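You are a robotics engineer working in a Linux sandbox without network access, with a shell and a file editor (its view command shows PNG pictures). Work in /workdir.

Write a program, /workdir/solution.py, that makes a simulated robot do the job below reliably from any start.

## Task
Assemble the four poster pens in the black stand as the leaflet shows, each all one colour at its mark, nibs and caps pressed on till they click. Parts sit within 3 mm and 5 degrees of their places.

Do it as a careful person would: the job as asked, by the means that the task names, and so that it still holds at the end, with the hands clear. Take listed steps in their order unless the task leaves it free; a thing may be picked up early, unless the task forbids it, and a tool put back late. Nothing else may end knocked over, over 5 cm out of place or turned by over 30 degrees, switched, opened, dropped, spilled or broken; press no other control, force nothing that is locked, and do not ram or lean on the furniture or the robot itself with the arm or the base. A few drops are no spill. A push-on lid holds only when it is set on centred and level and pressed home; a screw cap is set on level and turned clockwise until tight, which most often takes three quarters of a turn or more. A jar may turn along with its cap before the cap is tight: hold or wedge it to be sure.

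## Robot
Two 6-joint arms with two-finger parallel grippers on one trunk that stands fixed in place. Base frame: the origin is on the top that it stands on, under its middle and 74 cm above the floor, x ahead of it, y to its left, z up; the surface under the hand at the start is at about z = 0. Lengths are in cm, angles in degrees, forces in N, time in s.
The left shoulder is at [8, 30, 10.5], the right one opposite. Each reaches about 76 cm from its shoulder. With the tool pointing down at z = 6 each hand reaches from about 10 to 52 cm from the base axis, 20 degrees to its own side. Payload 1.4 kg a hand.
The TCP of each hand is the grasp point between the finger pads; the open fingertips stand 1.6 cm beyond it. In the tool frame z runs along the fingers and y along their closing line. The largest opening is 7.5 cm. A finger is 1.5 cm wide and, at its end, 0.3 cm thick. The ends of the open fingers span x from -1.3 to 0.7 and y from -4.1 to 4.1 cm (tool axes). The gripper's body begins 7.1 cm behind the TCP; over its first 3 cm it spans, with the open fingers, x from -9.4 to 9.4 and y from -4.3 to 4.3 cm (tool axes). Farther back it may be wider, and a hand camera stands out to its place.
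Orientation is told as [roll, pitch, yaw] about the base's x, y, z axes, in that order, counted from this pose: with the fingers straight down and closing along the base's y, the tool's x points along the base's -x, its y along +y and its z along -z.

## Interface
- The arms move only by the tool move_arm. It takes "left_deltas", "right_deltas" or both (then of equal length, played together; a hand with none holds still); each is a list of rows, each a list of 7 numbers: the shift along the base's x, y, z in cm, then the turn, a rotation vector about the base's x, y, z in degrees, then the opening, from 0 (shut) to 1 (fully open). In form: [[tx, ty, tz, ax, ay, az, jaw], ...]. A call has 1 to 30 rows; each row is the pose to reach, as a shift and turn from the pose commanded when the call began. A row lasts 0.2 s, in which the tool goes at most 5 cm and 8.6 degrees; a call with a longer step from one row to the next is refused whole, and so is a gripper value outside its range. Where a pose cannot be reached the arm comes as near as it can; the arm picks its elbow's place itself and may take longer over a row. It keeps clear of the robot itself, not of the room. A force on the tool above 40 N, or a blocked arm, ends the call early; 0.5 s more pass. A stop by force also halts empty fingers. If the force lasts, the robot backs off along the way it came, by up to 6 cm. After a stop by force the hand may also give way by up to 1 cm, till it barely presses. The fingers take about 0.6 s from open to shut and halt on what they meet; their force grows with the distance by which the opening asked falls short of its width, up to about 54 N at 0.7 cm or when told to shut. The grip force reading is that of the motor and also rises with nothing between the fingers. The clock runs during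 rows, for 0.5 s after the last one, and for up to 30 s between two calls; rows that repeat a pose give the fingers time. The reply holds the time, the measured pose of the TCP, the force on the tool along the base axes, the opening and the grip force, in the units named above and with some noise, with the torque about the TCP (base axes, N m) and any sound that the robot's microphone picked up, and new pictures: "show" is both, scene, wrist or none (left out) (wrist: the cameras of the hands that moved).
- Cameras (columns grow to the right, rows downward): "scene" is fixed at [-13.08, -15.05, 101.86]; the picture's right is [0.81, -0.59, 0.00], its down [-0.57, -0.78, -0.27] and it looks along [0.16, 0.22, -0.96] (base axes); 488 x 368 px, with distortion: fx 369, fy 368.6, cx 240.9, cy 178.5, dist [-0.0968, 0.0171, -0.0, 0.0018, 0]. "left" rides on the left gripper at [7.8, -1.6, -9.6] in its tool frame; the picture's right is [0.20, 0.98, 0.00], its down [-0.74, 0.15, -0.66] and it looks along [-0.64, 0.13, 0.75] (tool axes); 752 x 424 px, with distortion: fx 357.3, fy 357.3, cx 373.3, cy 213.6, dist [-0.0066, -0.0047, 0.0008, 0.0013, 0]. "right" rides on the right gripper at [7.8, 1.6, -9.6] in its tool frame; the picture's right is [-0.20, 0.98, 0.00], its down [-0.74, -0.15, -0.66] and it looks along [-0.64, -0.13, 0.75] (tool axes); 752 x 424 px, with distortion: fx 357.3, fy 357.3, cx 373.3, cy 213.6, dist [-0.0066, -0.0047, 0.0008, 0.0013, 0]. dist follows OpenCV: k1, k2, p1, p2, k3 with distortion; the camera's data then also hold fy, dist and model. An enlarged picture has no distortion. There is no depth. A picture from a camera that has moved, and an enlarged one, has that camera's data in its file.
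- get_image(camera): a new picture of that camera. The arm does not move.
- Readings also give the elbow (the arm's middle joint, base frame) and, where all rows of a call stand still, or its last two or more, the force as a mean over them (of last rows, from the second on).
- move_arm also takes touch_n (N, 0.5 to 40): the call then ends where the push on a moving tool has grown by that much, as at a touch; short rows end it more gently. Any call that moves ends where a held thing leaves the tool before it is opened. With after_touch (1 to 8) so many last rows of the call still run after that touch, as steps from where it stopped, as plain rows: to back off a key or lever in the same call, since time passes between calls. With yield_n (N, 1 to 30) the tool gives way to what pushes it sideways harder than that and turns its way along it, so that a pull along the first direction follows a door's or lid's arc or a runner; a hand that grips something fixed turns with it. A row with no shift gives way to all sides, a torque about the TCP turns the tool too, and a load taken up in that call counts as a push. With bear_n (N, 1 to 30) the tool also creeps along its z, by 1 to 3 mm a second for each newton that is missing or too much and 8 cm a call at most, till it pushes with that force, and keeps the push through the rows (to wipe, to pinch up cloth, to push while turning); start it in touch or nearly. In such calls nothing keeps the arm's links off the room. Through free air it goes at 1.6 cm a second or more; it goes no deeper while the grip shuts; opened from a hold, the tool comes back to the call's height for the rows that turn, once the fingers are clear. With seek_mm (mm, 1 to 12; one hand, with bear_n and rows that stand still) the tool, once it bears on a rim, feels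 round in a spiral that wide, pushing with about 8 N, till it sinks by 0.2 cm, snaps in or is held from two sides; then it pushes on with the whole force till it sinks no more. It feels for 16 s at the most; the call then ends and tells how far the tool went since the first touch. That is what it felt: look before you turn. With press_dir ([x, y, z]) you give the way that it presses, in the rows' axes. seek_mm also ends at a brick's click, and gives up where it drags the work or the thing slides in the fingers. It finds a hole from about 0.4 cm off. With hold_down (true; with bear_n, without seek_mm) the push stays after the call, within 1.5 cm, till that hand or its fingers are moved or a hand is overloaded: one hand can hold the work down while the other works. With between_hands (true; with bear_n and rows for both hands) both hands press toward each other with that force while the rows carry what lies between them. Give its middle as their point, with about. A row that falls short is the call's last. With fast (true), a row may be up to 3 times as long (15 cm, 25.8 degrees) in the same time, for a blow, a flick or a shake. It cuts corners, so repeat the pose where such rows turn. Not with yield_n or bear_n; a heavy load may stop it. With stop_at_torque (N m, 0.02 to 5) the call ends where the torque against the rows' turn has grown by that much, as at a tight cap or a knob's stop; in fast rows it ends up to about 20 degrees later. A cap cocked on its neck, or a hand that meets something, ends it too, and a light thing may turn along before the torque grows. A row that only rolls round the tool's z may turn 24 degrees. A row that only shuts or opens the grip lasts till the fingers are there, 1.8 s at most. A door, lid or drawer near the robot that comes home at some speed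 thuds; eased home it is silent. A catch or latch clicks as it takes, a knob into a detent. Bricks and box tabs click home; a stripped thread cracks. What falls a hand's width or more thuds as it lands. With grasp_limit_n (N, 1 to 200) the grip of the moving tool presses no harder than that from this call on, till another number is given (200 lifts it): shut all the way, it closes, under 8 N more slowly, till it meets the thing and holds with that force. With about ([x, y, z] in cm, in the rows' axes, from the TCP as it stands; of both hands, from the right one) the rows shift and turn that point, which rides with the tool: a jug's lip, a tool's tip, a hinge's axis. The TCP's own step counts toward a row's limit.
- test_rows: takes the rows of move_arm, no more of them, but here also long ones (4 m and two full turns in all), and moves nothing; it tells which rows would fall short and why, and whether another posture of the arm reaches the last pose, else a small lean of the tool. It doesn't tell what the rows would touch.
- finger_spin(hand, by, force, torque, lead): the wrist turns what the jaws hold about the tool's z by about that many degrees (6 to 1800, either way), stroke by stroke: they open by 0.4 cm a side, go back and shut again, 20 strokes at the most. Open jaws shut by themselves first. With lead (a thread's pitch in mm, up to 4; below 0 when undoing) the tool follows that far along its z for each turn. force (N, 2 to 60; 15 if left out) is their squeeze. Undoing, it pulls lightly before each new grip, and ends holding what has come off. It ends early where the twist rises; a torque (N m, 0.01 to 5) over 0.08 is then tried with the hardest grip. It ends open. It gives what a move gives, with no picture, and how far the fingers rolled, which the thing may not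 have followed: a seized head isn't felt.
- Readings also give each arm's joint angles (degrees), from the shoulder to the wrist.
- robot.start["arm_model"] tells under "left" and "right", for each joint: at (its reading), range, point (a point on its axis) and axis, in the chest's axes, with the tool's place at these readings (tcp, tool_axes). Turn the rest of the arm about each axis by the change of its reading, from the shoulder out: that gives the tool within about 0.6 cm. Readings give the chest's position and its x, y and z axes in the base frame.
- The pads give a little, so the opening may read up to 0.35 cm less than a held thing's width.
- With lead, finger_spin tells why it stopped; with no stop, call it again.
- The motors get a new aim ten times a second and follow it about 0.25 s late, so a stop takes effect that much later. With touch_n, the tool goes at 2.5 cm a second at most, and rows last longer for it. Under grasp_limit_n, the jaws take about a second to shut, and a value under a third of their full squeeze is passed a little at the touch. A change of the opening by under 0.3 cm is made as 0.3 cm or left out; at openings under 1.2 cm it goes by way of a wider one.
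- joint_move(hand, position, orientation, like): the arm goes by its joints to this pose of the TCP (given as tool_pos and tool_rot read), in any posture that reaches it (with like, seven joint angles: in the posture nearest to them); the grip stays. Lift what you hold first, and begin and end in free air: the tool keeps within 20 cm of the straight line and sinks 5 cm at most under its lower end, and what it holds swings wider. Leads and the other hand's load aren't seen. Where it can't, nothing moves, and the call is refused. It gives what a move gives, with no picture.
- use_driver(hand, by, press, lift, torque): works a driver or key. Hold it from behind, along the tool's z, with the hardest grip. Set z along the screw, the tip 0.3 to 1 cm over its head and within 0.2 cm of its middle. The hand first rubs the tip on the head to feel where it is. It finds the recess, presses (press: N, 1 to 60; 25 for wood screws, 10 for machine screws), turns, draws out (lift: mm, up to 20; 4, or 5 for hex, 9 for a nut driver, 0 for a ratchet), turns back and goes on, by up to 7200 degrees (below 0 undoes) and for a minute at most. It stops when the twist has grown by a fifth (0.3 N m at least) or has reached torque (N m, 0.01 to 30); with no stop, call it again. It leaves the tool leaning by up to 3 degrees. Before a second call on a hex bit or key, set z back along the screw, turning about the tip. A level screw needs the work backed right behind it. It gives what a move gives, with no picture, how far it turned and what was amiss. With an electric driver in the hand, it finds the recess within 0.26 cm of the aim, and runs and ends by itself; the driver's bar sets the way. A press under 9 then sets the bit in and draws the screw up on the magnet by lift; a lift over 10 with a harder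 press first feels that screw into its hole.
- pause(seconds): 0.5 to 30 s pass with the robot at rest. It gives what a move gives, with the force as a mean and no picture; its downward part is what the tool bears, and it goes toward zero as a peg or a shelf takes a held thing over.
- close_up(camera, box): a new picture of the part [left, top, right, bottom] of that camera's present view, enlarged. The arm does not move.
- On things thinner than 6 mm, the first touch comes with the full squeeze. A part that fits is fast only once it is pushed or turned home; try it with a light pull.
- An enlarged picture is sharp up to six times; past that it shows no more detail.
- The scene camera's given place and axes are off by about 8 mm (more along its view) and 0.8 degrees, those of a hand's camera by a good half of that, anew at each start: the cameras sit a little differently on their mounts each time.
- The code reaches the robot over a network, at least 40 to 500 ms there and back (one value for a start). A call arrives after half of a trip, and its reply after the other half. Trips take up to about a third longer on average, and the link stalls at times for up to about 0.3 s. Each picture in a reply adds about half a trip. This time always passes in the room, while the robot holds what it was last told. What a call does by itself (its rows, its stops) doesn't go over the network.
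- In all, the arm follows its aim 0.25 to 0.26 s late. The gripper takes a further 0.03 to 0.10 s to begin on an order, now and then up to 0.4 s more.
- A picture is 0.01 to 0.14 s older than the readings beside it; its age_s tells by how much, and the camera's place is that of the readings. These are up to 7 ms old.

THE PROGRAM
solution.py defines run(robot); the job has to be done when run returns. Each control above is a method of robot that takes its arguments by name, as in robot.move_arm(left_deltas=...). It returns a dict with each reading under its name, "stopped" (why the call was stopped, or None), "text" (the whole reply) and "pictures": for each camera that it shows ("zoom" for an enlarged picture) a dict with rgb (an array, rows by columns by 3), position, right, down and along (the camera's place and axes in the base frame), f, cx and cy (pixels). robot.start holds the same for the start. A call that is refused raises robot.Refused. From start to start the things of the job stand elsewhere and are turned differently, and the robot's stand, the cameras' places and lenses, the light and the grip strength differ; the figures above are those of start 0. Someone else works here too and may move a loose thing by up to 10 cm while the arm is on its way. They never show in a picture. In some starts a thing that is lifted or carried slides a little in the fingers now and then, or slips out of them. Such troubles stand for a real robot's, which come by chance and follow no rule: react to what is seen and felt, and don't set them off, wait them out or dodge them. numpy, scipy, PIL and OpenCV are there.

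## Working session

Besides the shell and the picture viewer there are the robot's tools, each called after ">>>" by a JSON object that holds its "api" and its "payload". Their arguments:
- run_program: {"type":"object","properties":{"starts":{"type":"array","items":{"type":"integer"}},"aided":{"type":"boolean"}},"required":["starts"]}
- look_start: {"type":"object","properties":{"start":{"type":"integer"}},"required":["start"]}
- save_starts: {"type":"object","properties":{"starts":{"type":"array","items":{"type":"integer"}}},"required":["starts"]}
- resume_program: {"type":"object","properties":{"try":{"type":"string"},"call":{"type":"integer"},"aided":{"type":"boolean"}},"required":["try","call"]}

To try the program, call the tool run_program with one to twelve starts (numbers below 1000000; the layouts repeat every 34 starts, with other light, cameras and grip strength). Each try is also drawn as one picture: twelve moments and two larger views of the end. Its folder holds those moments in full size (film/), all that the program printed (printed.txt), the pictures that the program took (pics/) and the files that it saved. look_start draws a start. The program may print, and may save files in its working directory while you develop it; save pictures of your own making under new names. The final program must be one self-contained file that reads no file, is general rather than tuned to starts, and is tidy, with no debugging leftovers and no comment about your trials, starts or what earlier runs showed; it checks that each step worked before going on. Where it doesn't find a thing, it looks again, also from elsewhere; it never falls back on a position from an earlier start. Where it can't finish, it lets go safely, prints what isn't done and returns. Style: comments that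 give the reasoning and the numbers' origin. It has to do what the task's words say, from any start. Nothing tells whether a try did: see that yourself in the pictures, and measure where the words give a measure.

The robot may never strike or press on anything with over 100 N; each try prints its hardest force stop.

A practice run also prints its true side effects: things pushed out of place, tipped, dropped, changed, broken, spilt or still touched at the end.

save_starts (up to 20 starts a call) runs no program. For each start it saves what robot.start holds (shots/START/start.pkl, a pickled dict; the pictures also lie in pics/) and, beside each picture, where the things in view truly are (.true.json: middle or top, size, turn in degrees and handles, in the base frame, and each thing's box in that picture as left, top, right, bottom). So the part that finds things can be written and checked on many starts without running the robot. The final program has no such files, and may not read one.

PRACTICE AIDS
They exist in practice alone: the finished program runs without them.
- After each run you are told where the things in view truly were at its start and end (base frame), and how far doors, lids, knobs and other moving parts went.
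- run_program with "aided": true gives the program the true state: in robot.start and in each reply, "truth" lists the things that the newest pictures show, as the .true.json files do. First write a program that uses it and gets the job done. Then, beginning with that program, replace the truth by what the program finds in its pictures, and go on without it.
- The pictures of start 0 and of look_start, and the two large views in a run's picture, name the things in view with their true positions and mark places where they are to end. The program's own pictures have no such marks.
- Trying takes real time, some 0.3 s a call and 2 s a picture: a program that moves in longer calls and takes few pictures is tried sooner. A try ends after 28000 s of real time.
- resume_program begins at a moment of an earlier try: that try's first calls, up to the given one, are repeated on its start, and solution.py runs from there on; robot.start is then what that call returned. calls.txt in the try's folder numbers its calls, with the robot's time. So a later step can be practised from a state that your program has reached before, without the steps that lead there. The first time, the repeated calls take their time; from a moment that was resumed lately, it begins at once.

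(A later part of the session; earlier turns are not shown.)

```bash
cd /workdir; cat src/60_cell.py
```

```text
# ------------------------------------------------------------------------------------------------
# The work cell: what is known of the room, and how to get about in it and look at it
# ------------------------------------------------------------------------------------------------

# The hands keep to the near part of the table, which they can survey.
NEAR_AREA, NEAR_EDGE = grid(np.arange(10, 35, 4), np.arange(-30, 80, 4), [1]), 37
# Until the survey is done: no part is taller than 11 cm, and a leaflet may lean back behind them.
UNSURVEYED = [Box(shift([40, 0, 0]), (64, 260, 22)), Box(shift([31.5, 40, 0]) @ turn(1, 27) @ shift([6, 0, 16]), (12, 124, 32))]
# The merit above which a fit is taken for the part; false fits seldom pass 0.4.
SURE = {BARREL: 0.62, CORE: 0.7, NIB: 0.52, CAP: 0.7}
STAND = "stand"


def beyond(edge):
    """What lies past this x, far ahead or behind the robot counts as filled."""
    return [Box(shift([edge + 30, 0, 0]), (60, 260, 26)), Box(shift([max(edge, 51) + 25, 0, 20]), (50, 260, 80)),
            Box(shift([-27, 0, 0]), (40, 260, 40))]


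def parked(side):
    """Folded up high and turned outward, clear of the other arm's way."""
    return np.array([92 * SIDES[side], -22, 85, 72, 0, 0], float)


def correct(views, move):
    """Moves the arm of these pictures within the model of the room."""
    views[0].arm.local = move @ views[0].arm.local
    for view in views:
        view.place()


class Cell:
    def __init__(self, robot):
        self.random = np.random.default_rng(0)
        self.arms = [Arm(robot, side) for side in SIDES]
        self.views, self.stand, self.leaflet, self.racks = [], None, None, []
        self.parts = {(shape, colour): Part(shape, colour) for shape in SHAPES for colour in range(4)}
        self.surveyed, self.sightings, self.edge = False, [], NEAR_EDGE

    def other(self, arm):
        return self.arms[arm is self.arms[0]]

    def solids(self, without=()):
        """All that stands on the table, but for the given parts and racks (or STAND)."""
        solids = robot_body() + ([self.leaflet] if self.leaflet else [])
        solids += [rack.solid for rack in self.racks if rack not in without] + self.pegs()
        if self.stand is not None and STAND not in without:
            solids.append(Box(self.stand @ shift(Z * STAND_SIZE[2] / 2), STAND_SIZE))
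        return solids + [solid for part in self.parts.values() if part not in without for solid in part.solids()]

    def pegs(self):
        """The bare pegs: in the row where caps stand, across from the nibs."""
        pegs = []
        for rack in self.racks:
            feet = [(part.shape, carry(inverse(rack.top), part.pose[None, :3, 3])[0]) for part in self.parts.values()
                    if part.pose is not None and part.pose[2, 2] > 0.99 and rack.under(part.pose[None, :3, 3])[0]]
            rack.peg_side = np.sign(sum(foot[1] * ((shape is CAP) - (shape is NIB)) for shape, foot in feet)) or rack.peg_side
            rows = [ROW_Y * rack.peg_side] if rack.peg_side else [-ROW_Y, ROW_Y]
            pegs += [Rod(*carry(rack.top, [place, place + PEG_HEIGHT * Z]), PEG_RADIUS) for place in grid(SLOT_X, rows, [0])
                     if rack.height == RACK_HEIGHTS[0] and all(length((foot - place)[:2]) > 1 for _, foot in feet)]
        return pegs

    def screens(self):
        """What hides the table, or shows the pens' colours without being a part."""
        marks = [Box(self.stand @ shift([0, MARK_Y, MARK_TOP]), (18, 2, 0.1))]
        return robot_body() + marks + ([self.leaflet] if self.leaflet else [])

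    def support(self, points):
        """The height of the surface under these points."""
        on_stand = (abs(carry(inverse(self.stand), points)[..., :2]) < STAND_SIZE[:2] / 2).all(-1)
        return np.max([on_stand * STAND_SIZE[2]] + [rack.under(points) * rack.height for rack in self.racks], 0)

    def seats(self, part):
        """The poses in which the part would stand in a rack or in the stand."""
        feet = [foot for rack in self.racks for foot in rack.seats(part.shape)]
        feet += list(carry(self.stand, grid(SLOT_X, [HOLE_Y], [HOLE_FLOOR]))) * (part.shape is BARREL)
        return [shift(foot) for foot in feet]

    def rested(self, view, part, at):
        """The pose slid along the line of sight till the part rests, since its size tells its distance
        less well; None if nothing is there to rest on."""
        shape, middle, lowest = part.shape, part.shape.middle(at), part.shape.hull(at)[:, 2].min()
        holes = [seat[2, 3] for seat in self.seats(part) if at[2, 2] > 0.98 and length(seat[:2, 3] - at[:2, 3]) < 3.5]
        sight, furniture = middle - view.camera[:3, 3], self.solids(self.parts.values())
        levels = {0, *(holes or self.support(shape.hull(at)))}
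        for level in sorted((level for level in levels if abs(lowest - level) < 1.2), key=lambda level: abs(lowest - level)):
            rest = shift(-sight * (lowest - level) / min(sight[2], -0.4 * length(sight))) @ at
            axis = carry(rest, np.linspace(0.5, shape.length - 0.5, 8)[:, None] * Z)
            if level in holes or min(solid.distance(axis).min() for solid in furniture if solid.span > 3) > -0.2:
                return rest
        return None

    def space(self, arm, opening, without=(), other_at=None):
        other = self.other(arm)
        other_at = other.q if other_at is None else other_at
        solids = self.solids(without) + beyond(self.edge) + ([] if self.surveyed else UNSURVEYED)
        # The robot stops a move 7 cm from where it reads the other arm to be; that may be 4 cm from where it is.
        return Space(arm, opening, solids + arm_solids(other.true_links(other_at), 6),
                     arm_solids(links(other.side, other_at), 7.2), arm.part is not None and arm.part not in without)

    def make_way(self, arm):
        other = self.other(arm)
        if abs(other.q - parked(other.side)).max() > 8:
            self.travel(other, parked(other.side))

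    def go(self, arm, goal):
        """Takes an arm to these joint angles; the other one is parked first."""
        self.make_way(arm)
        self.travel(arm, goal)

    def travel(self, arm, goal):
        """A move that the robot cuts short is planned anew from there, unless something was hit or lost."""
        arm.local = np.eye(4)
        for _ in range(3):
            way = self.space(arm, arm.opening).path(arm.q, goal, self.random)
            note(*["NO WAY", arm.side, arm.q, goal, arm.held] * (way is None))
            if way is None:
                break
            if arm.follow(way):
                return
            if "blocked" not in (arm.reply["stopped"] or "blocked"):
                raise Trouble("the %s arm was stopped on its way" % arm.side)
        raise Trouble("the %s arm found no free way" % arm.side)

    def viewpoints(self, arm, targets, distances, elevations, count):
        """Free postures in which the camera has one of the targets above or beside the fingertips."""
        tries, draw = 60 * count, self.random.uniform
        aims = targets[self.random.integers(len(targets), size=tries)]
        cameras = (shift(aims) @ turn(2, draw(-180, 180, tries)) @ turn(1, 90 + draw(*elevations, tries))
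                   @ turn(2, draw(0, 180, tries)) @ shift(-Z * draw(*distances, (tries, 1)))
                   @ turn(1, draw(-30, 30, tries)) @ turn(0, draw(-22, 5, tries)))
        q = arm.joints_for(cameras @ inverse(arm.mount))
        # Till the arm is calibrated, its wrist may be 10 degrees nearer to a stop than it reads.
        q = q[arm.room(q) > 4 if self.surveyed else (arm.room(q) > 10) & (arm.true_tool(q)[:, 2, 3] > 15)][:4 * count]
        space = self.space(arm, FULL_OPENING, other_at=parked(self.other(arm).side))
        return q[space.clearance(q) > (2 if self.surveyed else 2.9)][:count]

    def sight_lines(self, arm, q, points):
        """From the points to the camera in each posture; and which of them the picture would show."""
        tools = arm.true_tool(q)
        cameras = tools @ arm.mount
        shown = arm.lens.inside(arm.lens.pixels(carry(inverse(cameras), points)), 12)
        in_hand = carry(inverse(tools), points)
        shown[shown] = ~behind_hand(in_hand[shown], arm.mount[:3, 3], arm.opening, 0.3)
        return cameras[:, None, :3, 3] - points, shown

    def look_over(self, points, earlier, distances=(22, 40)):
        """Takes the picture that adds most to the earlier views of these points."""
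        seen = [(view.camera[:3, 3] - points, view.sees(points, self.solids())) for view in earlier]
        best = (0, None, None)
        for arm in self.arms:
            q = self.viewpoints(arm, points, distances, (45, 90), 120)
            if not len(q):
                continue
            lines, shown = self.sight_lines(arm, q, points)
            gain = shown * ramp(length(lines), 60, 24) * ramp(unit(lines)[..., 2], 0.4, 0.75)
            for line, was_seen in seen:  # a view from nearly the same side adds little
                again = 0.35 + 0.6 * ramp(angle_between(lines, line), 35, 10)
                gain = gain * (1 - again * was_seen * ramp(length(line), 55, 28))
            for k in np.argsort(-gain.sum(1))[:12]:
                score = gain[k] @ ~in_shadow(points, points[0] + lines[k, 0], self.solids(), 0.1)
                score *= 1 if abs(arm.q - parked(arm.side)).max() > 8 else 0.8  # changing arms takes time
                best = max(best, (score, arm, q[k]), key=lambda option: option[0])
        if best[1] is None:
            raise Trouble("no place to look from")
        self.go(best[1], best[2])
        self.views.append(best[1].look())
        return self.views[-1]

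    def measure_mounts(self):
        for arm in self.arms:
            views = [arm.look()]
            for opening in (4.5, 1.5):
                arm.play([arm.command] * 4, jaw=opening)
                views.append(arm.look())
            views.append(arm.zoom(views[-1].project(arm.tool[:3, 3]), 2.5))
            arm.mount = arm.finger_mount = find_mount(views)[0]
            # Folding up before turning keeps the hand above all that has not been seen yet.
            arm.follow([arm.q, np.r_[arm.q[0], parked(arm.side)[1:]], parked(arm.side)])

    def sight_stand(self, view):
        """A sighting of the stand from where the arm is, or None; from afar the picture is enlarged."""
        fit = find_stand(view)
        middle = self.stand if fit is None else fit.pose
        views = [view]
        if middle is not None and length(middle[:3, 3] - view.camera[:3, 3]) > 28:
            views.append(view.arm.zoom(view.project(middle[:3, 3] + 3 * Z), length(middle[:3, 3] - view.camera[:3, 3]) / 19))
            fit = find_stand(views[1]) or fit
        if fit is None:
            return None
        pens = [solid for part in self.parts.values() if part.fitted for solid in part.solids(fit.pose @ inverse(self.stand) @ part.pose)]
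        fit = fit_outline(views, stand_outline(pens), fit.pose, [2] * 3 + [6] * 3, 0.15)
        # The leaflet shows stands too, but none of them level and on the table.
        if fit.found < 0.7 or abs(fit.pose[2, 3]) > 4 or angle_between(fit.pose[:3, 2], Z) > 12:
            return None
        return 0, view, inverse(view.camera) @ fit.pose, fit.covariance

    def recalibrate(self):
        marks, misfits = calibrate(self.arms, [self.stand] + [rack.top for rack in self.racks], self.sightings)
        self.stand, self.racks = marks[0], [Rack(top) for top in marks[1:]]
        for view in self.views:
            view.place()
        return misfits

    def anchor(self, views, mark, hiding=(), spread=1.0):
        """Corrects the arm's calibration where it is now, by the stand or a rack in its pictures."""
        solids = self.solids([mark]) + list(hiding)
        known, outline = (self.stand, stand_outline(solids)) if mark is STAND else (mark.top, mark.outline(solids))
        fit = fit_outline(views, outline, known, spread * np.array([0.5, 0.5, 0.4, 0.8, 0.8, 1]), 0.7 * spread)
        note("anchor", "stand" if mark is STAND else "rack", "f%.2f n%d" % (fit.found, fit.count), untwist(inverse(known) @ fit.pose))
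        if fit.found < 0.6 or fit.count < 15:
            return False
        correct(views, known @ inverse(fit.pose))
        return True

    def discover_stand(self):
        for _ in range(14):
            sighting = self.sight_stand(self.look_over(NEAR_AREA, self.views, (30, 45)))
            if sighting:
                self.stand, self.sightings = levelled(sighting[1].camera @ sighting[2]), [sighting]
                self.recalibrate()
                return
        raise Trouble("the stand is nowhere to be seen")

    def calibrate_on_stand(self):
        for arm in sorted(self.arms, key=lambda arm: arm is not self.sightings[0][1].arm):
            tried = [view.q for _, view, _, _ in self.sightings if view.arm is arm]
            blocking = robot_body() + arm_solids(links(self.other(arm).side, parked(self.other(arm).side)), 6)
            for _ in range(12):
                if sum(view.arm is arm for _, view, _, _ in self.sightings) >= 5:
                    break
                # Postures as unlike each other as can be tell the most about the joints.
                marks = carry(self.stand, grid(SLOT_X, [MARK_Y, HOLE_Y], [MARK_TOP]))
                far = max(36, length(self.stand[:2, 3] - [6, 30 * SIDES[arm.side]]) - 15)
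                q = self.viewpoints(arm, marks[2:6], (19, far), (30, 90), 200)
                if not len(q):
                    continue
                lines, shown = self.sight_lines(arm, q, marks)
                novelty = np.min([length(q - old) for old in tried], 0) if tried else 200 - length(q - arm.q)
                order = np.argsort(-novelty * shown.mean(1) ** 3)[:40]
                tried.append(q[min(order, key=lambda k: in_shadow(marks, marks[0] + lines[k, 0], blocking, 0.5).sum() // 2)])
                self.go(arm, tried[-1])
                self.views.append(arm.look())
                sighting = self.sight_stand(self.views[-1])
                if sighting:
                    self.sightings.append(sighting)
                    self.recalibrate()

    def find_furniture(self):
        """The leaflet and the racks; the racks then extend the calibration to where the parts are."""
        area = NEAR_AREA[abs(NEAR_AREA[:, 1] - self.stand[1, 3]) < 40]
        for count in (4, 3, 3, 3):
            for _ in range(count):
                self.look_over(area, self.views)
            self.leaflet = find_leaflet(self.views, self.random)
            self.racks = find_racks(self.views, self.screens())
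            if self.leaflet and len(self.racks) == 2:
                break
        for number, rack in enumerate(self.racks, 1):
            corners = carry(rack.top, grid([-9, 0, 9], [-4.5, 4.5], [0]))
            for arm in self.arms:
                for view in best_views([view for view in self.views if view.arm is arm], corners, self.screens(), 4):
                    fit = sight_rack(view, rack)
                    if fit:
                        self.sightings.append((number, view, inverse(view.camera) @ fit.pose, 2 * fit.covariance))
        self.recalibrate()
        self.leaflet = find_leaflet(self.views, self.random)

    def suspects(self, view, wanted, area):
        """Pixels and places of the patches in the wanted parts' colours that nothing known explains."""
        unknown = unexplained(view, self.screens(), self.parts.values())
        spots = np.array([px for colour in {part.colour for part in wanted if part.sought}
                          for px, _ in patches(view, colour, unknown)]).reshape(-1, 2)
        places = on_plane(view, spots, 2)
        near = (places[:, 0] > -2) & (places[:, 0] < area[:, 0].max() + 10)
        return spots[near], places[near]

    def scan(self, wanted, area, count, witnesses=()):
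        """Looks for the wanted parts from up to count places, enlarging every patch that may be one.

        witnesses are earlier pictures that still hold."""
        earlier = []
        while len(earlier) < count and any(part.sought for part in wanted):
            hints = [self.suspects(view, wanted, area)[1] for view in earlier]
            view = self.look_over(np.vstack([area] + 4 * hints), earlier, (20, 32))
            earlier.append(view)
            done = []
            for _ in range(5):
                spots, places = self.suspects(view, wanted, area)
                far = length(places - view.camera[:3, 3])
                new = (far < 45) & ~np.any([(abs(spots - middle) < reach).all(1) for middle, reach in done], 0)
                if not new.any():
                    break
                # A window of about 23 x 13 cm round the patch that has most others near it.
                spots, times = spots[new], np.clip(far[new].mean() / 11, 1.6, 4)
                reach = view.size / 2 / times - 3 * view.f[0] / far[new].mean()
                near = (abs(spots - spots[:, None]) < 1.3 * reach).all(-1)
                group = spots[near[near.sum(1).argmax()]]
                done.append(((group.min(0) + group.max(0)) / 2, 1.01 * np.maximum(reach, 0)))
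                self.identify(view.arm.zoom(done[-1][0], times), wanted, [*witnesses, *earlier])
        for part in wanted:
            part.sought &= part.pose is None

    def find_parts(self):
        self.scan(list(self.parts.values()), NEAR_AREA[abs(NEAR_AREA[:, 1] - self.stand[1, 3]) < 40], 12, self.views[:])
        self.surveyed = True

    def search(self, part):
        """Looks for a part round where it was last, then everywhere."""
        if part.last_place is not None:
            self.find_rack_again(part)
            for reach, count in ((10, 4), (25, 8)):  # a dropped part bounces and rolls some 10 to 25 cm
                area = grid(*[np.linspace(-reach, reach, 11)] * 2, [1]) + part.last_place * [1, 1, 0]
                self.scan([part], area[area[:, 0] > 2], count)
        self.scan([part], grid(np.arange(2, 40, 4), np.arange(-40, 84, 4), [1]), 12)
        self.scan([part], grid(np.arange(-2, 56, 5), np.arange(-65, 96, 5), [1]), 10)
        if part.pose is None:
            part.failures += 2  # a search takes long
            raise Trouble("the %s is nowhere to be seen" % part.name)

    def find_rack_again(self, part):
        """A part that is not in its place may have gone with its rack; then so have the others."""
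        for rack in [rack for rack in self.racks if rack.under(part.last_place[None])[0]]:
            area, views = grid(np.arange(-15, 16, 3), np.arange(-15, 16, 3), [0]) + rack.top[:3, 3], []
            while len(views) < 4 and not any(sight_rack(view, rack) for view in views):
                views.append(self.look_over(area, views, (26, 38)))
            for found in find_racks(views, self.screens()) if len(views) == 4 else ():
                if found.height == rack.height:
                    top = min(found.top, found.top @ turn(2, 180), key=lambda top: angle_between(top[:3, 0], rack.top[:3, 0]))
                    move = top @ inverse(rack.top)
                    note("rack moved", step_between(rack.top, top))
                    for other in self.parts.values():
                        if other.pose is not None and rack.under(other.pose[None, :3, 3])[0]:
                            other.pose = move @ other.pose
                    part.last_place = carry(move, [part.last_place])[0]
                    self.racks[self.racks.index(rack)] = Rack(top)

    def find_stand_again(self):
        """Finds the stand after it may have been moved; what is in it goes along."""
        area, earlier = grid(np.arange(-12, 13, 4), np.arange(-12, 13, 4), [4]) + self.stand[:3, 3], []
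        for _ in range(10):
            earlier.append(self.look_over(area, earlier, (28, 40)))
            if self.anchor(earlier[-1:], STAND):  # it has not moved after all
                return
            sighting = self.sight_stand(earlier[-1])
            if sighting:
                move = levelled(earlier[-1].camera @ sighting[2]) @ inverse(self.stand)
                note("stand moved", step_between(self.stand, move @ self.stand))
                self.stand = move @ self.stand
                for part in self.parts.values():
                    part.pose = move @ part.pose if part.fitted else part.pose
                return
        raise Trouble("the stand is nowhere to be seen")

    def finds(self, view, part, unknown, solids):
        """The part's best fits anywhere in a picture, each with the pose in which it would rest."""
        starts = [at for at in self.seats(part) if likeness(view, part, at, solids) > 0.35]
        for px, area in patches(view, part.colour, unknown):
            if (area < 2.2) if part.shape is NIB else (area > 1.2):
                starts += guesses(view, part, px, unknown, self.support)
        fits = sorted((fit_part([view], part, at, solids) for at in starts), key=lambda fit: -fit.merit)
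        rests = [(fit, self.rested(view, part, fit.pose)) for fit in fits if fit.merit > 0.3]
        return [(fit, at) for fit, at in rests if at is not None][:3]

    def identify(self, view, wanted, witnesses):
        for shape in (BARREL, CORE, CAP, NIB):  # the larger parts first, so that they explain their patches
            missing = [part for part in wanted if part.shape is shape and part.sought]
            unknown = unexplained(view, self.screens(), self.parts.values()) if missing else None
            for part in missing:
                solids = self.solids([other for other in self.parts.values() if other.sought])
                for fit, at in self.finds(view, part, unknown, solids):
                    at = next((seat for seat in self.seats(part) if at[2, 2] > 0.98 and length(seat[:3, 3] - at[:3, 3]) < 1.2), at)
                    score = fit.merit + borne_out(witnesses, view, part, at, solids)
                    note_fit("seen", view, part, fit)
                    note("   score", score)
                    # For false finds the two merits add up to 1.1 at the most, for true ones mostly to over 1.4.
                    if score > max(part.score, 1.05):
                        part.score = score
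                        part.move_to(at)
                if part.pose is not None:
                    part.pose = part.weigh(part.pose, way_round(view, part, part.pose, solids))
                    part.sought = part.score < 1.35 or part.certainty < 1
```

```bash
cd /workdir; cat src/55_find.py; cat dev/common.py
```

```text
# ------------------------------------------------------------------------------------------------
# Finding the racks: each picture votes for where the table's map shows wood
# ------------------------------------------------------------------------------------------------

MAP_STEP, MAP_CORNER, MAP_SIZE = 0.25, np.array([2.0, -40.0, 1.9]), (160, 520)
RACK_SIZE, RACK_HEIGHTS = np.array([19.0, 9.5]), (1.4, 2.4)
ROW_Y, PEG_RADIUS, PEG_HEIGHT = 2.6, 0.65, 0.8  # the low rack has a row of holes and a row of pegs


def wood_share(rgb, white):
    hsv = hsv_of(rgb, white)
    return ramp(abs(hsv[..., 0] - 28), 22, 14) * ramp(hsv[..., 1], 0.13, 0.24) * ramp(hsv[..., 1], 0.7, 0.58)


class Rack:
    def __init__(self, top):
        self.top, self.height = top, min(RACK_HEIGHTS, key=lambda height: abs(height - top[2, 3]))
        self.solid = Box(top @ shift(-Z * self.height / 2), (*RACK_SIZE, self.height))
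        self.peg_side = 0

    def seats(self, shape):
        """Where the foot of such a part would be, in each of the holes or on each of the pegs."""
        if (shape in (NIB, CAP)) != (self.height == RACK_HEIGHTS[0]):
            return []
        return list(carry(self.top, grid(SLOT_X, [-ROW_Y, ROW_Y], [0])) - Z * shape.sunk)

    def under(self, points):
        return (abs(carry(inverse(self.top), points)[..., :2]) < RACK_SIZE / 2).all(-1)

    def outline(self, solids=()):
        def outline(view, at):
            points, tangents, outward = rectangle([0, 0, 0], RACK_SIZE, 30)
            # A side that faces the camera shows its foot as well as its top edge.
            facing = ((view.eye_in(at) - points) * outward).sum(1) > 5
            points = np.vstack([points, points[facing][::2] - self.height * Z])
            tangents, outward = (np.vstack([part, part[facing][::2]]) for part in (tangents, outward))
            seen = view.sees(carry(at, points), solids)
            crease = np.r_[facing, np.zeros(len(points) - len(facing), bool)][seen, None]

            def suits(inner, outer):
                return wood_share(inner, view.white) * (1 - 0.7 * wood_share(outer, view.white) * ~crease)

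            return points[seen], tangents[seen], outward[seen], suits

        return outline


def best_views(views, points, solids, count):
    """The views that show these points largest."""
    worth = [view.sees(points, solids).mean() ** 2 * view.f[0] / length(points[0] - view.camera[:3, 3]) for view in views]
    return [views[k] for k in np.argsort(worth)[::-1][:count] if worth[k] > 0.3 * max(worth, default=0)]


def sight_rack(view, rack):
    """The rack's fit in one picture, if that shows most of its outline."""
    fit = fit_outline([view], rack.outline(), rack.top, [0.6, 0.6, 0.4, 1, 1, 1.5], 0.6)
    return fit if fit.found > 0.55 and fit.count > 70 else None


def find_racks(views, screens):
    """Up to two wooden rectangles, each at the height at which its edges agree best."""
    cells = grid(*map(np.arange, MAP_SIZE), [0]) * MAP_STEP + MAP_CORNER
    wood, total = np.zeros((2, len(cells)))
    for view in views:
        px, lines = view.project(cells), view.camera[:3, 3] - cells
        # Near views from above count most; what the parts or glare cover counts for nothing.
        worth = ramp(length(lines), 70, 25) * ramp(unit(lines)[:, 2], 0.3, 0.8) * view.inside(px)
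        worth *= sample(open_pixels(view, screens) * (shares_of(view).max(-1) < GLARE), px)
        wood, total = wood + worth * (sample(wood_share(view.smooth, view.white), px) - 0.5), total + worth
    wood = (wood / (total + 0.1)).reshape(MAP_SIZE)
    places, headings, scores = grid(*[np.arange(-48, 49) * MAP_STEP] * 2, [0]), np.arange(-180, 0, 3), []
    for heading in headings:
        out = (abs(carry(turn(2, -heading), places)[:, :2]) - RACK_SIZE / 2).max(1).reshape(97, 97)
        inner, border = out < 0, (out > 0.3) & (out < 1.5)
        scores.append(cv2.filter2D(wood, -1, inner / inner.sum() - border / border.sum(), borderType=cv2.BORDER_CONSTANT))
    scores, racks = np.array(scores), []
    while len(racks) < 2 and scores.max() > 0.25:
        k, i, j = np.unravel_index(scores.argmax(), scores.shape)
        scores[:, max(i - 60, 0):i + 60, max(j - 60, 0):j + 60] = 0
        middle = (MAP_CORNER + np.array([i, j, 0]) * MAP_STEP) * [1, 1, 0]
        top, fits = shift(middle) @ turn(2, headings[k]), []
        near = best_views(views, carry(top, grid([-7, 7], [-3, 3], [2])), screens, 6)
        # Its ends are often hidden or in the shade, so the map is least sure of it lengthwise.
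        for heading in (0, -5, 5):
            if max((fit.found for fit in fits), default=0) < 0.6:
                tries = [Rack(top @ turn(2, heading) @ shift(place)) for place in grid(np.linspace(-2.6, 2.6, 5), [0], RACK_HEIGHTS)]
                fits += [fit_outline(near, rack.outline(), rack.top, [1, 1, 0.01, 0.01, 0.01, 4], 0.8) for rack in tries]
        rack = Rack(max(fits, key=lambda fit: fit.found).pose)
        note("rack?", rack.top[:3, 3], max(f.found for f in fits),len(fits))
        if any(sight_rack(view, rack) for view in near):  # a wooden floor or a carton has no such outline
            racks.append(rack)
    return racks


# ------------------------------------------------------------------------------------------------
# Finding a part in one enlarged picture: its drawing is slid over each patch of its colour in all
# the attitudes in which it may rest, and the best matches are fitted to the edges.
# ------------------------------------------------------------------------------------------------

def open_pixels(view, screens):
    """1 where the picture shows the table or what is on it, 0 where the hand or a screen is in the way."""
    width, height = view.size // 4
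    floor = on_plane(view, grid(np.arange(height), np.arange(width))[:, ::-1] * 4 + 1.5, 0.3)
    near = length(floor - view.camera[:3, 3]) < 80
    near[near] = view.sees(floor[near], screens, 0.25)
    return cv2.resize(near.reshape(height, width).astype(np.float32), tuple(view.size))


def paint(canvas, to_canvas, view, shape, at, sunk=0.0):
    """Draws the shape's looks, far sections first; its lowest `sunk` cm are in a hole."""
    px = np.int32(8 * to_canvas(view.project(carry(at, np.maximum(shape.rings, [-9, -9, sunk]).reshape(-1, 3)))))
    px = px.reshape(len(shape.z), -1, 2)
    eye = (view.camera[:3, 3] - at[:3, 3]) @ at[:3, 2]
    for k in np.argsort(-abs(shape.z[1:] + shape.z[:-1] - 2 * eye)):
        if shape.z[k + 1] > max(shape.z[k], sunk):
            cv2.fillConvexPoly(canvas, cv2.convexHull(px[k:k + 2].reshape(-1, 2)), int(shape.looks[k]), shift=3)
    return canvas


def unexplained(view, screens, parts):
    """The open pixels, less those that the known parts cover."""
    known = np.zeros(view.size[::-1], np.uint8)
    for part in parts:
        if part.pose is not None and not part.sought and view.inside(view.project(carry(part.pose, part.shape.z[:, None] * Z)), -60).any():
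            paint(known, lambda px: px, view, part.shape, part.pose)
    rim = 1 + 2 * int(0.2 * view.f[0] / view.camera[2, 3])
    return open_pixels(view, screens) * (cv2.dilate(known, np.ones((rim, rim), np.uint8)) == AIR)


def patches(view, colour, unknown):
    """Middles (pixels) and rough areas (square cm) of the unexplained patches of a colour."""
    scale = view.f[0] / length(on_plane(view, view.size[None] / 2, 2)[0] - view.camera[:3, 3])
    own = (shares_of(view)[..., colour] * unknown > 0.5).astype(np.uint8)
    own = cv2.morphologyEx(own, cv2.MORPH_OPEN, np.ones((1 + int(scale / 14),) * 2, np.uint8))
    count, labels = cv2.connectedComponents(cv2.dilate(own, np.ones((1 + int(0.7 * scale),) * 2, np.uint8)))
    groups = [np.argwhere((labels == k) & (own > 0))[:, ::-1] for k in range(1, min(count, 40))]
    groups = sorted((group for group in groups if len(group) > max(8, 0.08 * scale**2)), key=len, reverse=True)
    return [(group.mean(0), len(group) / scale**2) for group in groups[:6]]


def guesses(view, part, px, unknown, support):
    """The poses in which the part's drawing suits the colours round this pixel best."""
    shape, step = part.shape, 0.11 if part.shape is NIB else 0.18
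    scale = length(on_plane(view, px[None], 2)[0] - view.camera[:3, 3]) / view.f[0] / step
    half, slide = int((shape.length / 2 + 1.4) * 1.3 / step), int(2.6 / step)
    warp = np.c_[scale * np.eye(2), half + slide - scale * px]
    pale = ramp(hsv_of(view.smooth, view.white)[..., 1], 0.3, 0.2) * ramp(view.smooth.max(-1) / np.median(view.smooth), 0.6, 1.1)
    own = shares_of(view)[..., part.colour]
    own, pale, known = (cv2.warpAffine(cv2.blur(np.float32(image * unknown), (1 + int(1 / scale),) * 2), warp,
                                       (2 * (half + slide) + 1,) * 2) for image in (own * (own != GLARE), pale, own != GLARE))
    options = []
    for tilt, heading in [(0, 0)] + [(180, 0)] * (shape is not CORE) + list(itertools.product(shape.lying, range(0, 360, 15))):
        attitude = turn(2, heading) @ turn(1, tilt) @ shift(-Z * shape.length / 2)
        rise = -shape.hull(attitude)[:, 2].min()
        ground = support(on_plane(view, px[None], rise + 0.7))[0] if tilt in (0, 180, shape.lying[0]) else 0
        sunk = min(shape.sunk, ground) if tilt == 0 else 0
        at = shift(on_plane(view, px[None], ground + rise - sunk)[0]) @ attitude
        looks = paint(np.zeros((2 * half + 1,) * 2, np.uint8), lambda p: (p - px) * scale + half, view, shape, at, sunk)
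        tinted, white, near = np.float32(looks == TINTED), np.float32(looks == WHITE), cv2.dilate(looks, np.ones((7, 7)))

        def overlap(image, drawing):
            return cv2.matchTemplate(image, np.float32(drawing), cv2.TM_CCORR)

        score = 2 * overlap(own, tinted) / (np.maximum(overlap(known, tinted), 0.7 * tinted.sum()) + overlap(own, near > 0) + 1)
        if shape is NIB:
            score *= 0.4 + 0.6 * overlap(pale, white) / (white.sum() + 1)
        moved = (np.array(np.unravel_index(score.argmax(), score.shape)[::-1]) - slide) / scale
        options.append((score.max() + 0.04 * (tilt in (0, shape.lying[0])),
                        shift(on_plane(view, (px + moved)[None], ground + rise - sunk)[0]) @ attitude))
    chosen = []
    for score, at in sorted(options, key=lambda option: -option[0]):
        if score > (0.3 if shape is NIB else 0.65) and all(angle_between(at[:3, 2], other[:3, 2]) > 28 for other in chosen):
            chosen.append(at)
    return chosen[:4]


def likeness(view, part, at, solids):
    """How well the part's colour fills its outline at this pose, and no more than that (0 to 1)."""
    shape, eye = part.shape, view.eye_in(at)
    sight = unit(shape.length / 2 * Z - eye)
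    across = unit(np.cross(sight, Z))
    lengthwise = np.cross(across, sight)
    half = shape.length / 2 * lengthwise[2] + shape.radius * abs(sight[2]) + 0.7
    probes = grid(np.linspace(-half, half, 56), np.linspace(-1, 1, 22) * (shape.radius + 0.4))
    rays = unit(shape.length / 2 * Z + probes @ [lengthwise, across] - eye)
    far, looks = shape.cast(eye, rays)
    # Rays that miss the part are followed to where they pass its axis.
    passing = eye[2] - rays[:, 2] * (rays[:, :2] @ eye[:2]) / np.maximum(1 - rays[:, 2] ** 2, 1e-6)
    beside = ((np.clip(passing, 0, shape.length)[:, None] * Z - eye) * rays).sum(1)
    points = carry(at, eye + rays * np.where(looks == AIR, beside, far)[:, None])
    seen = view.sees(points, solids, 0.06) & (looks != MOUTH)
    kin = [solid for solid in solids if solid.colour == part.colour]  # these may show behind it
    seen &= (looks != AIR) | ~in_shadow(carry(at, eye + rays * (beside + 12)[:, None]), view.camera[:3, 3], kin, 0.1)
    own = sample(shares_of(view), view.project(points))[:, part.colour]
    own = np.where(looks == TINTED, ramp(own, 0, 0.6), ramp(own, GLARE, 1)) * seen  # glare gets the benefit of the doubt
    return 2 * own @ (looks == TINTED) / ((seen & (looks == TINTED)).sum() + own.sum() + 3)


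def fit_part(views, part, guess, solids, spread=None, reach=0.4, prior=None):
    """Fits a part to pictures; the fit's merit tells how surely it is there, by the last of them."""
    view, lean = views[-1], 1.5 if abs(guess[2, 2]) > 0.99 else 12
    fit = fit_outline(views, part.outline(solids), guess, [*(spread or [0.6] * 3 + [lean] * 2), 0.01], reach, prior)
    shown = len(part.outline(solids)(view, fit.pose)[0]) / (1 + len(part.shape.edges(view.eye_in(fit.pose), 4 / view.f[0])[0]))
    fit.merit = fit.found * likeness(view, part, fit.pose, solids) * ramp(shown, 0.2, 0.5)
    return fit


def way_round(view, part, at, solids):
    """The evidence (1 will do) that a cap lies as at has it, and not end for end (negative).

    Its outline is much the same from both ends. But its closed end is all of one shade, where a mouth
    has a rim; and the closed end lacks the quarter or so of the edges that a mouth would show."""
    if part.shape is not CAP or view.sees(CAP.hull(at), solids).mean() < 0.3:
        return 0
    sign = 1 if view.eye_in(at)[2] < CAP.length / 2 else -1
    mouth, closed = (fit_part([view], part, start, solids, reach=0.4) for start in (at, CAP.end_for_end(at))[::sign])
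    end = mouth.pose if mouth.found > closed.found else CAP.end_for_end(closed.pose)
    rings = np.array([carry(end, circle(0 * Z, radius, 48)[0]) for radius in (0.84, 0.62)])
    seen, eye = view.sees(rings, solids, 0.1).all(0), view.eye_in(end)
    evidence = np.clip((mouth.found - closed.found + 0.12) / 0.15, -1, 1)
    if seen.mean() > 0.55 and -unit(eye)[2] * view.f[0] / length(eye) > 11:  # the end is some pixels deep
        rim, inside = np.log(sample(view.smooth, view.project(rings[:, seen])).max(-1) + 10)
        evidence += np.clip((np.percentile(abs(rim - inside), 30) - 0.045) / 0.04, -1, 2)
        note("   contrast", np.percentile(abs(rim - inside), 30))
    else:
        evidence = min(evidence, 0)
    note("   flip", part.name, sign, mouth.found, closed.found, mouth.merit, closed.merit, evidence)
    return sign * evidence * ramp(max(mouth.merit, closed.merit), 0.5, 0.8)


def borne_out(views, view, part, at, solids):
    """The best merit of a find in pictures from other sides; a middling one if there are none.

    One picture alone may pass a barrel off as a core, or put a part at the wrong distance."""
    axis = carry(at, np.linspace(part.shape.length, part.shape.sunk, 10)[:, None] * Z)
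    views = [other for other in views if angle_between(other.camera[:3, 3] - axis[0], view.camera[:3, 3] - axis[0]) > 25
             and length(other.camera[:3, 3] - axis[0]) < 55 and other.sees(axis, solids).mean() > 0.6]
    merits = [fit_part([other], part, at, solids, [0.25] * 3 + [3] * 2, 0.5).merit for other in best_views(views, axis, solids, 3)]
    return max(merits + [0.35 - 0.15 * len(merits)])


import pickle
np.set_printoptions(precision=2, suppress=True, linewidth=170)
def pack(v): return dict(rgb=cv2.imencode('.png',v.rgb)[1],f=v.f,centre=v.centre,dist=v.dist,q=v.q,opening=v.opening,side=v.arm.side,white=v.white)
def calib_of(cell): return dict(arms={a.side:(a.errors,a.base,a.mount,a.finger_mount) for a in cell.arms},racks=[r.top for r in cell.racks],parts={p.name:p.pose for p in cell.parts.values()},fitted=[p.name for p in cell.parts.values() if p.fitted],stand=cell.stand,leaflet=None if cell.leaflet is None else (cell.leaflet.pose,cell.leaflet.half*2))
def set_calib(cell,c):
    for a in cell.arms: a.errors,a.base,a.mount,a.finger_mount=[np.array(x) for x in c['arms'][a.side]]
    cell.stand=np.array(c['stand']);cell.racks=[Rack(t) for t in c.get('racks',[])]
    for p in cell.parts.values(): p.pose=c.get('parts',{}).get(p.name);p.sought=p.pose is None;p.fitted=p.name in c.get('fitted',[])
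    if c['leaflet'] is not None: cell.leaflet=Box(np.array(c['leaflet'][0]),c['leaflet'][1],.3)
import base64
def resumed(robot,blob):
    for side in SIDES:
        if side not in robot.start.get('pictures',{}): robot.start.setdefault('pictures',{})[side]=robot.get_image(camera=side)['pictures'][side]
    cell=Job(robot);cell.surveyed=True;set_calib(cell,pickle.loads(base64.b64decode(blob)));return cell
LOG=[];SHOTS=[]
def note(*a):
    if not a: return
    LOG.append(' '.join(str(np.round(x,2)) if isinstance(x,(float,np.floating,np.ndarray)) else str(x) for x in a))
    if globals().get('ECHO'): print(LOG[-1])
def note_miss(m,tag=''):
    t='%s(%d %d %d)'%(tag,*np.round(m*100))
    if LOG and LOG[-1].startswith('   miss'): LOG[-1]+=' '+t
    else: LOG.append('   miss '+t)
TRACE=[]
def note_text(reply,arm):
    TRACE.append((arm.side,arm.command.copy(),arm.q.copy(),len(LOG),reply["time_s"],reply[arm.side+"_ft_force"]))
    for l in reply['text'].split('\n'):
        if not l.startswith(('stops so','left_','right_','time_s','chest','head pan','left joints','right joints')) and l.strip() and 'was blocked' not in l and not l.startswith(('Moved','moved')): note('  TEXT',l[:200])
def note_fit(what,view,part,fit):
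    if fit is None: return
    if not hasattr(view,'shot'): view.shot=1;SHOTS.append((pack(view),view.arm.local.copy(),[]))
    SHOTS[-1][2].append((what,part.name,inverse(view.camera)@fit.pose))
    note(what,'#%d'%(len(SHOTS)-1),part.name,'m%.2f f%.2f n%d'%(getattr(fit,'merit',0),fit.found,fit.count),fit.pose[:3,3],'tilt %.1f'%angle_between(fit.pose[:3,2],Z))
def dump(cell,name='state.pkl'):
    open('log.txt','w').write('\n'.join(LOG)+'\n')
    pickle.dump(dict(calib=calib_of(cell),views=[pack(v) for v in cell.views],trace=TRACE,shots=SHOTS),open(name,'wb'))
import traceback
def dump_stage(job,name):
    pickle.dump(dict(calib=calib_of(job),views=[]),open(name+'.pkl','wb'));return len(TRACE),max(a.reply['time_s'] for a in job.arms)
```

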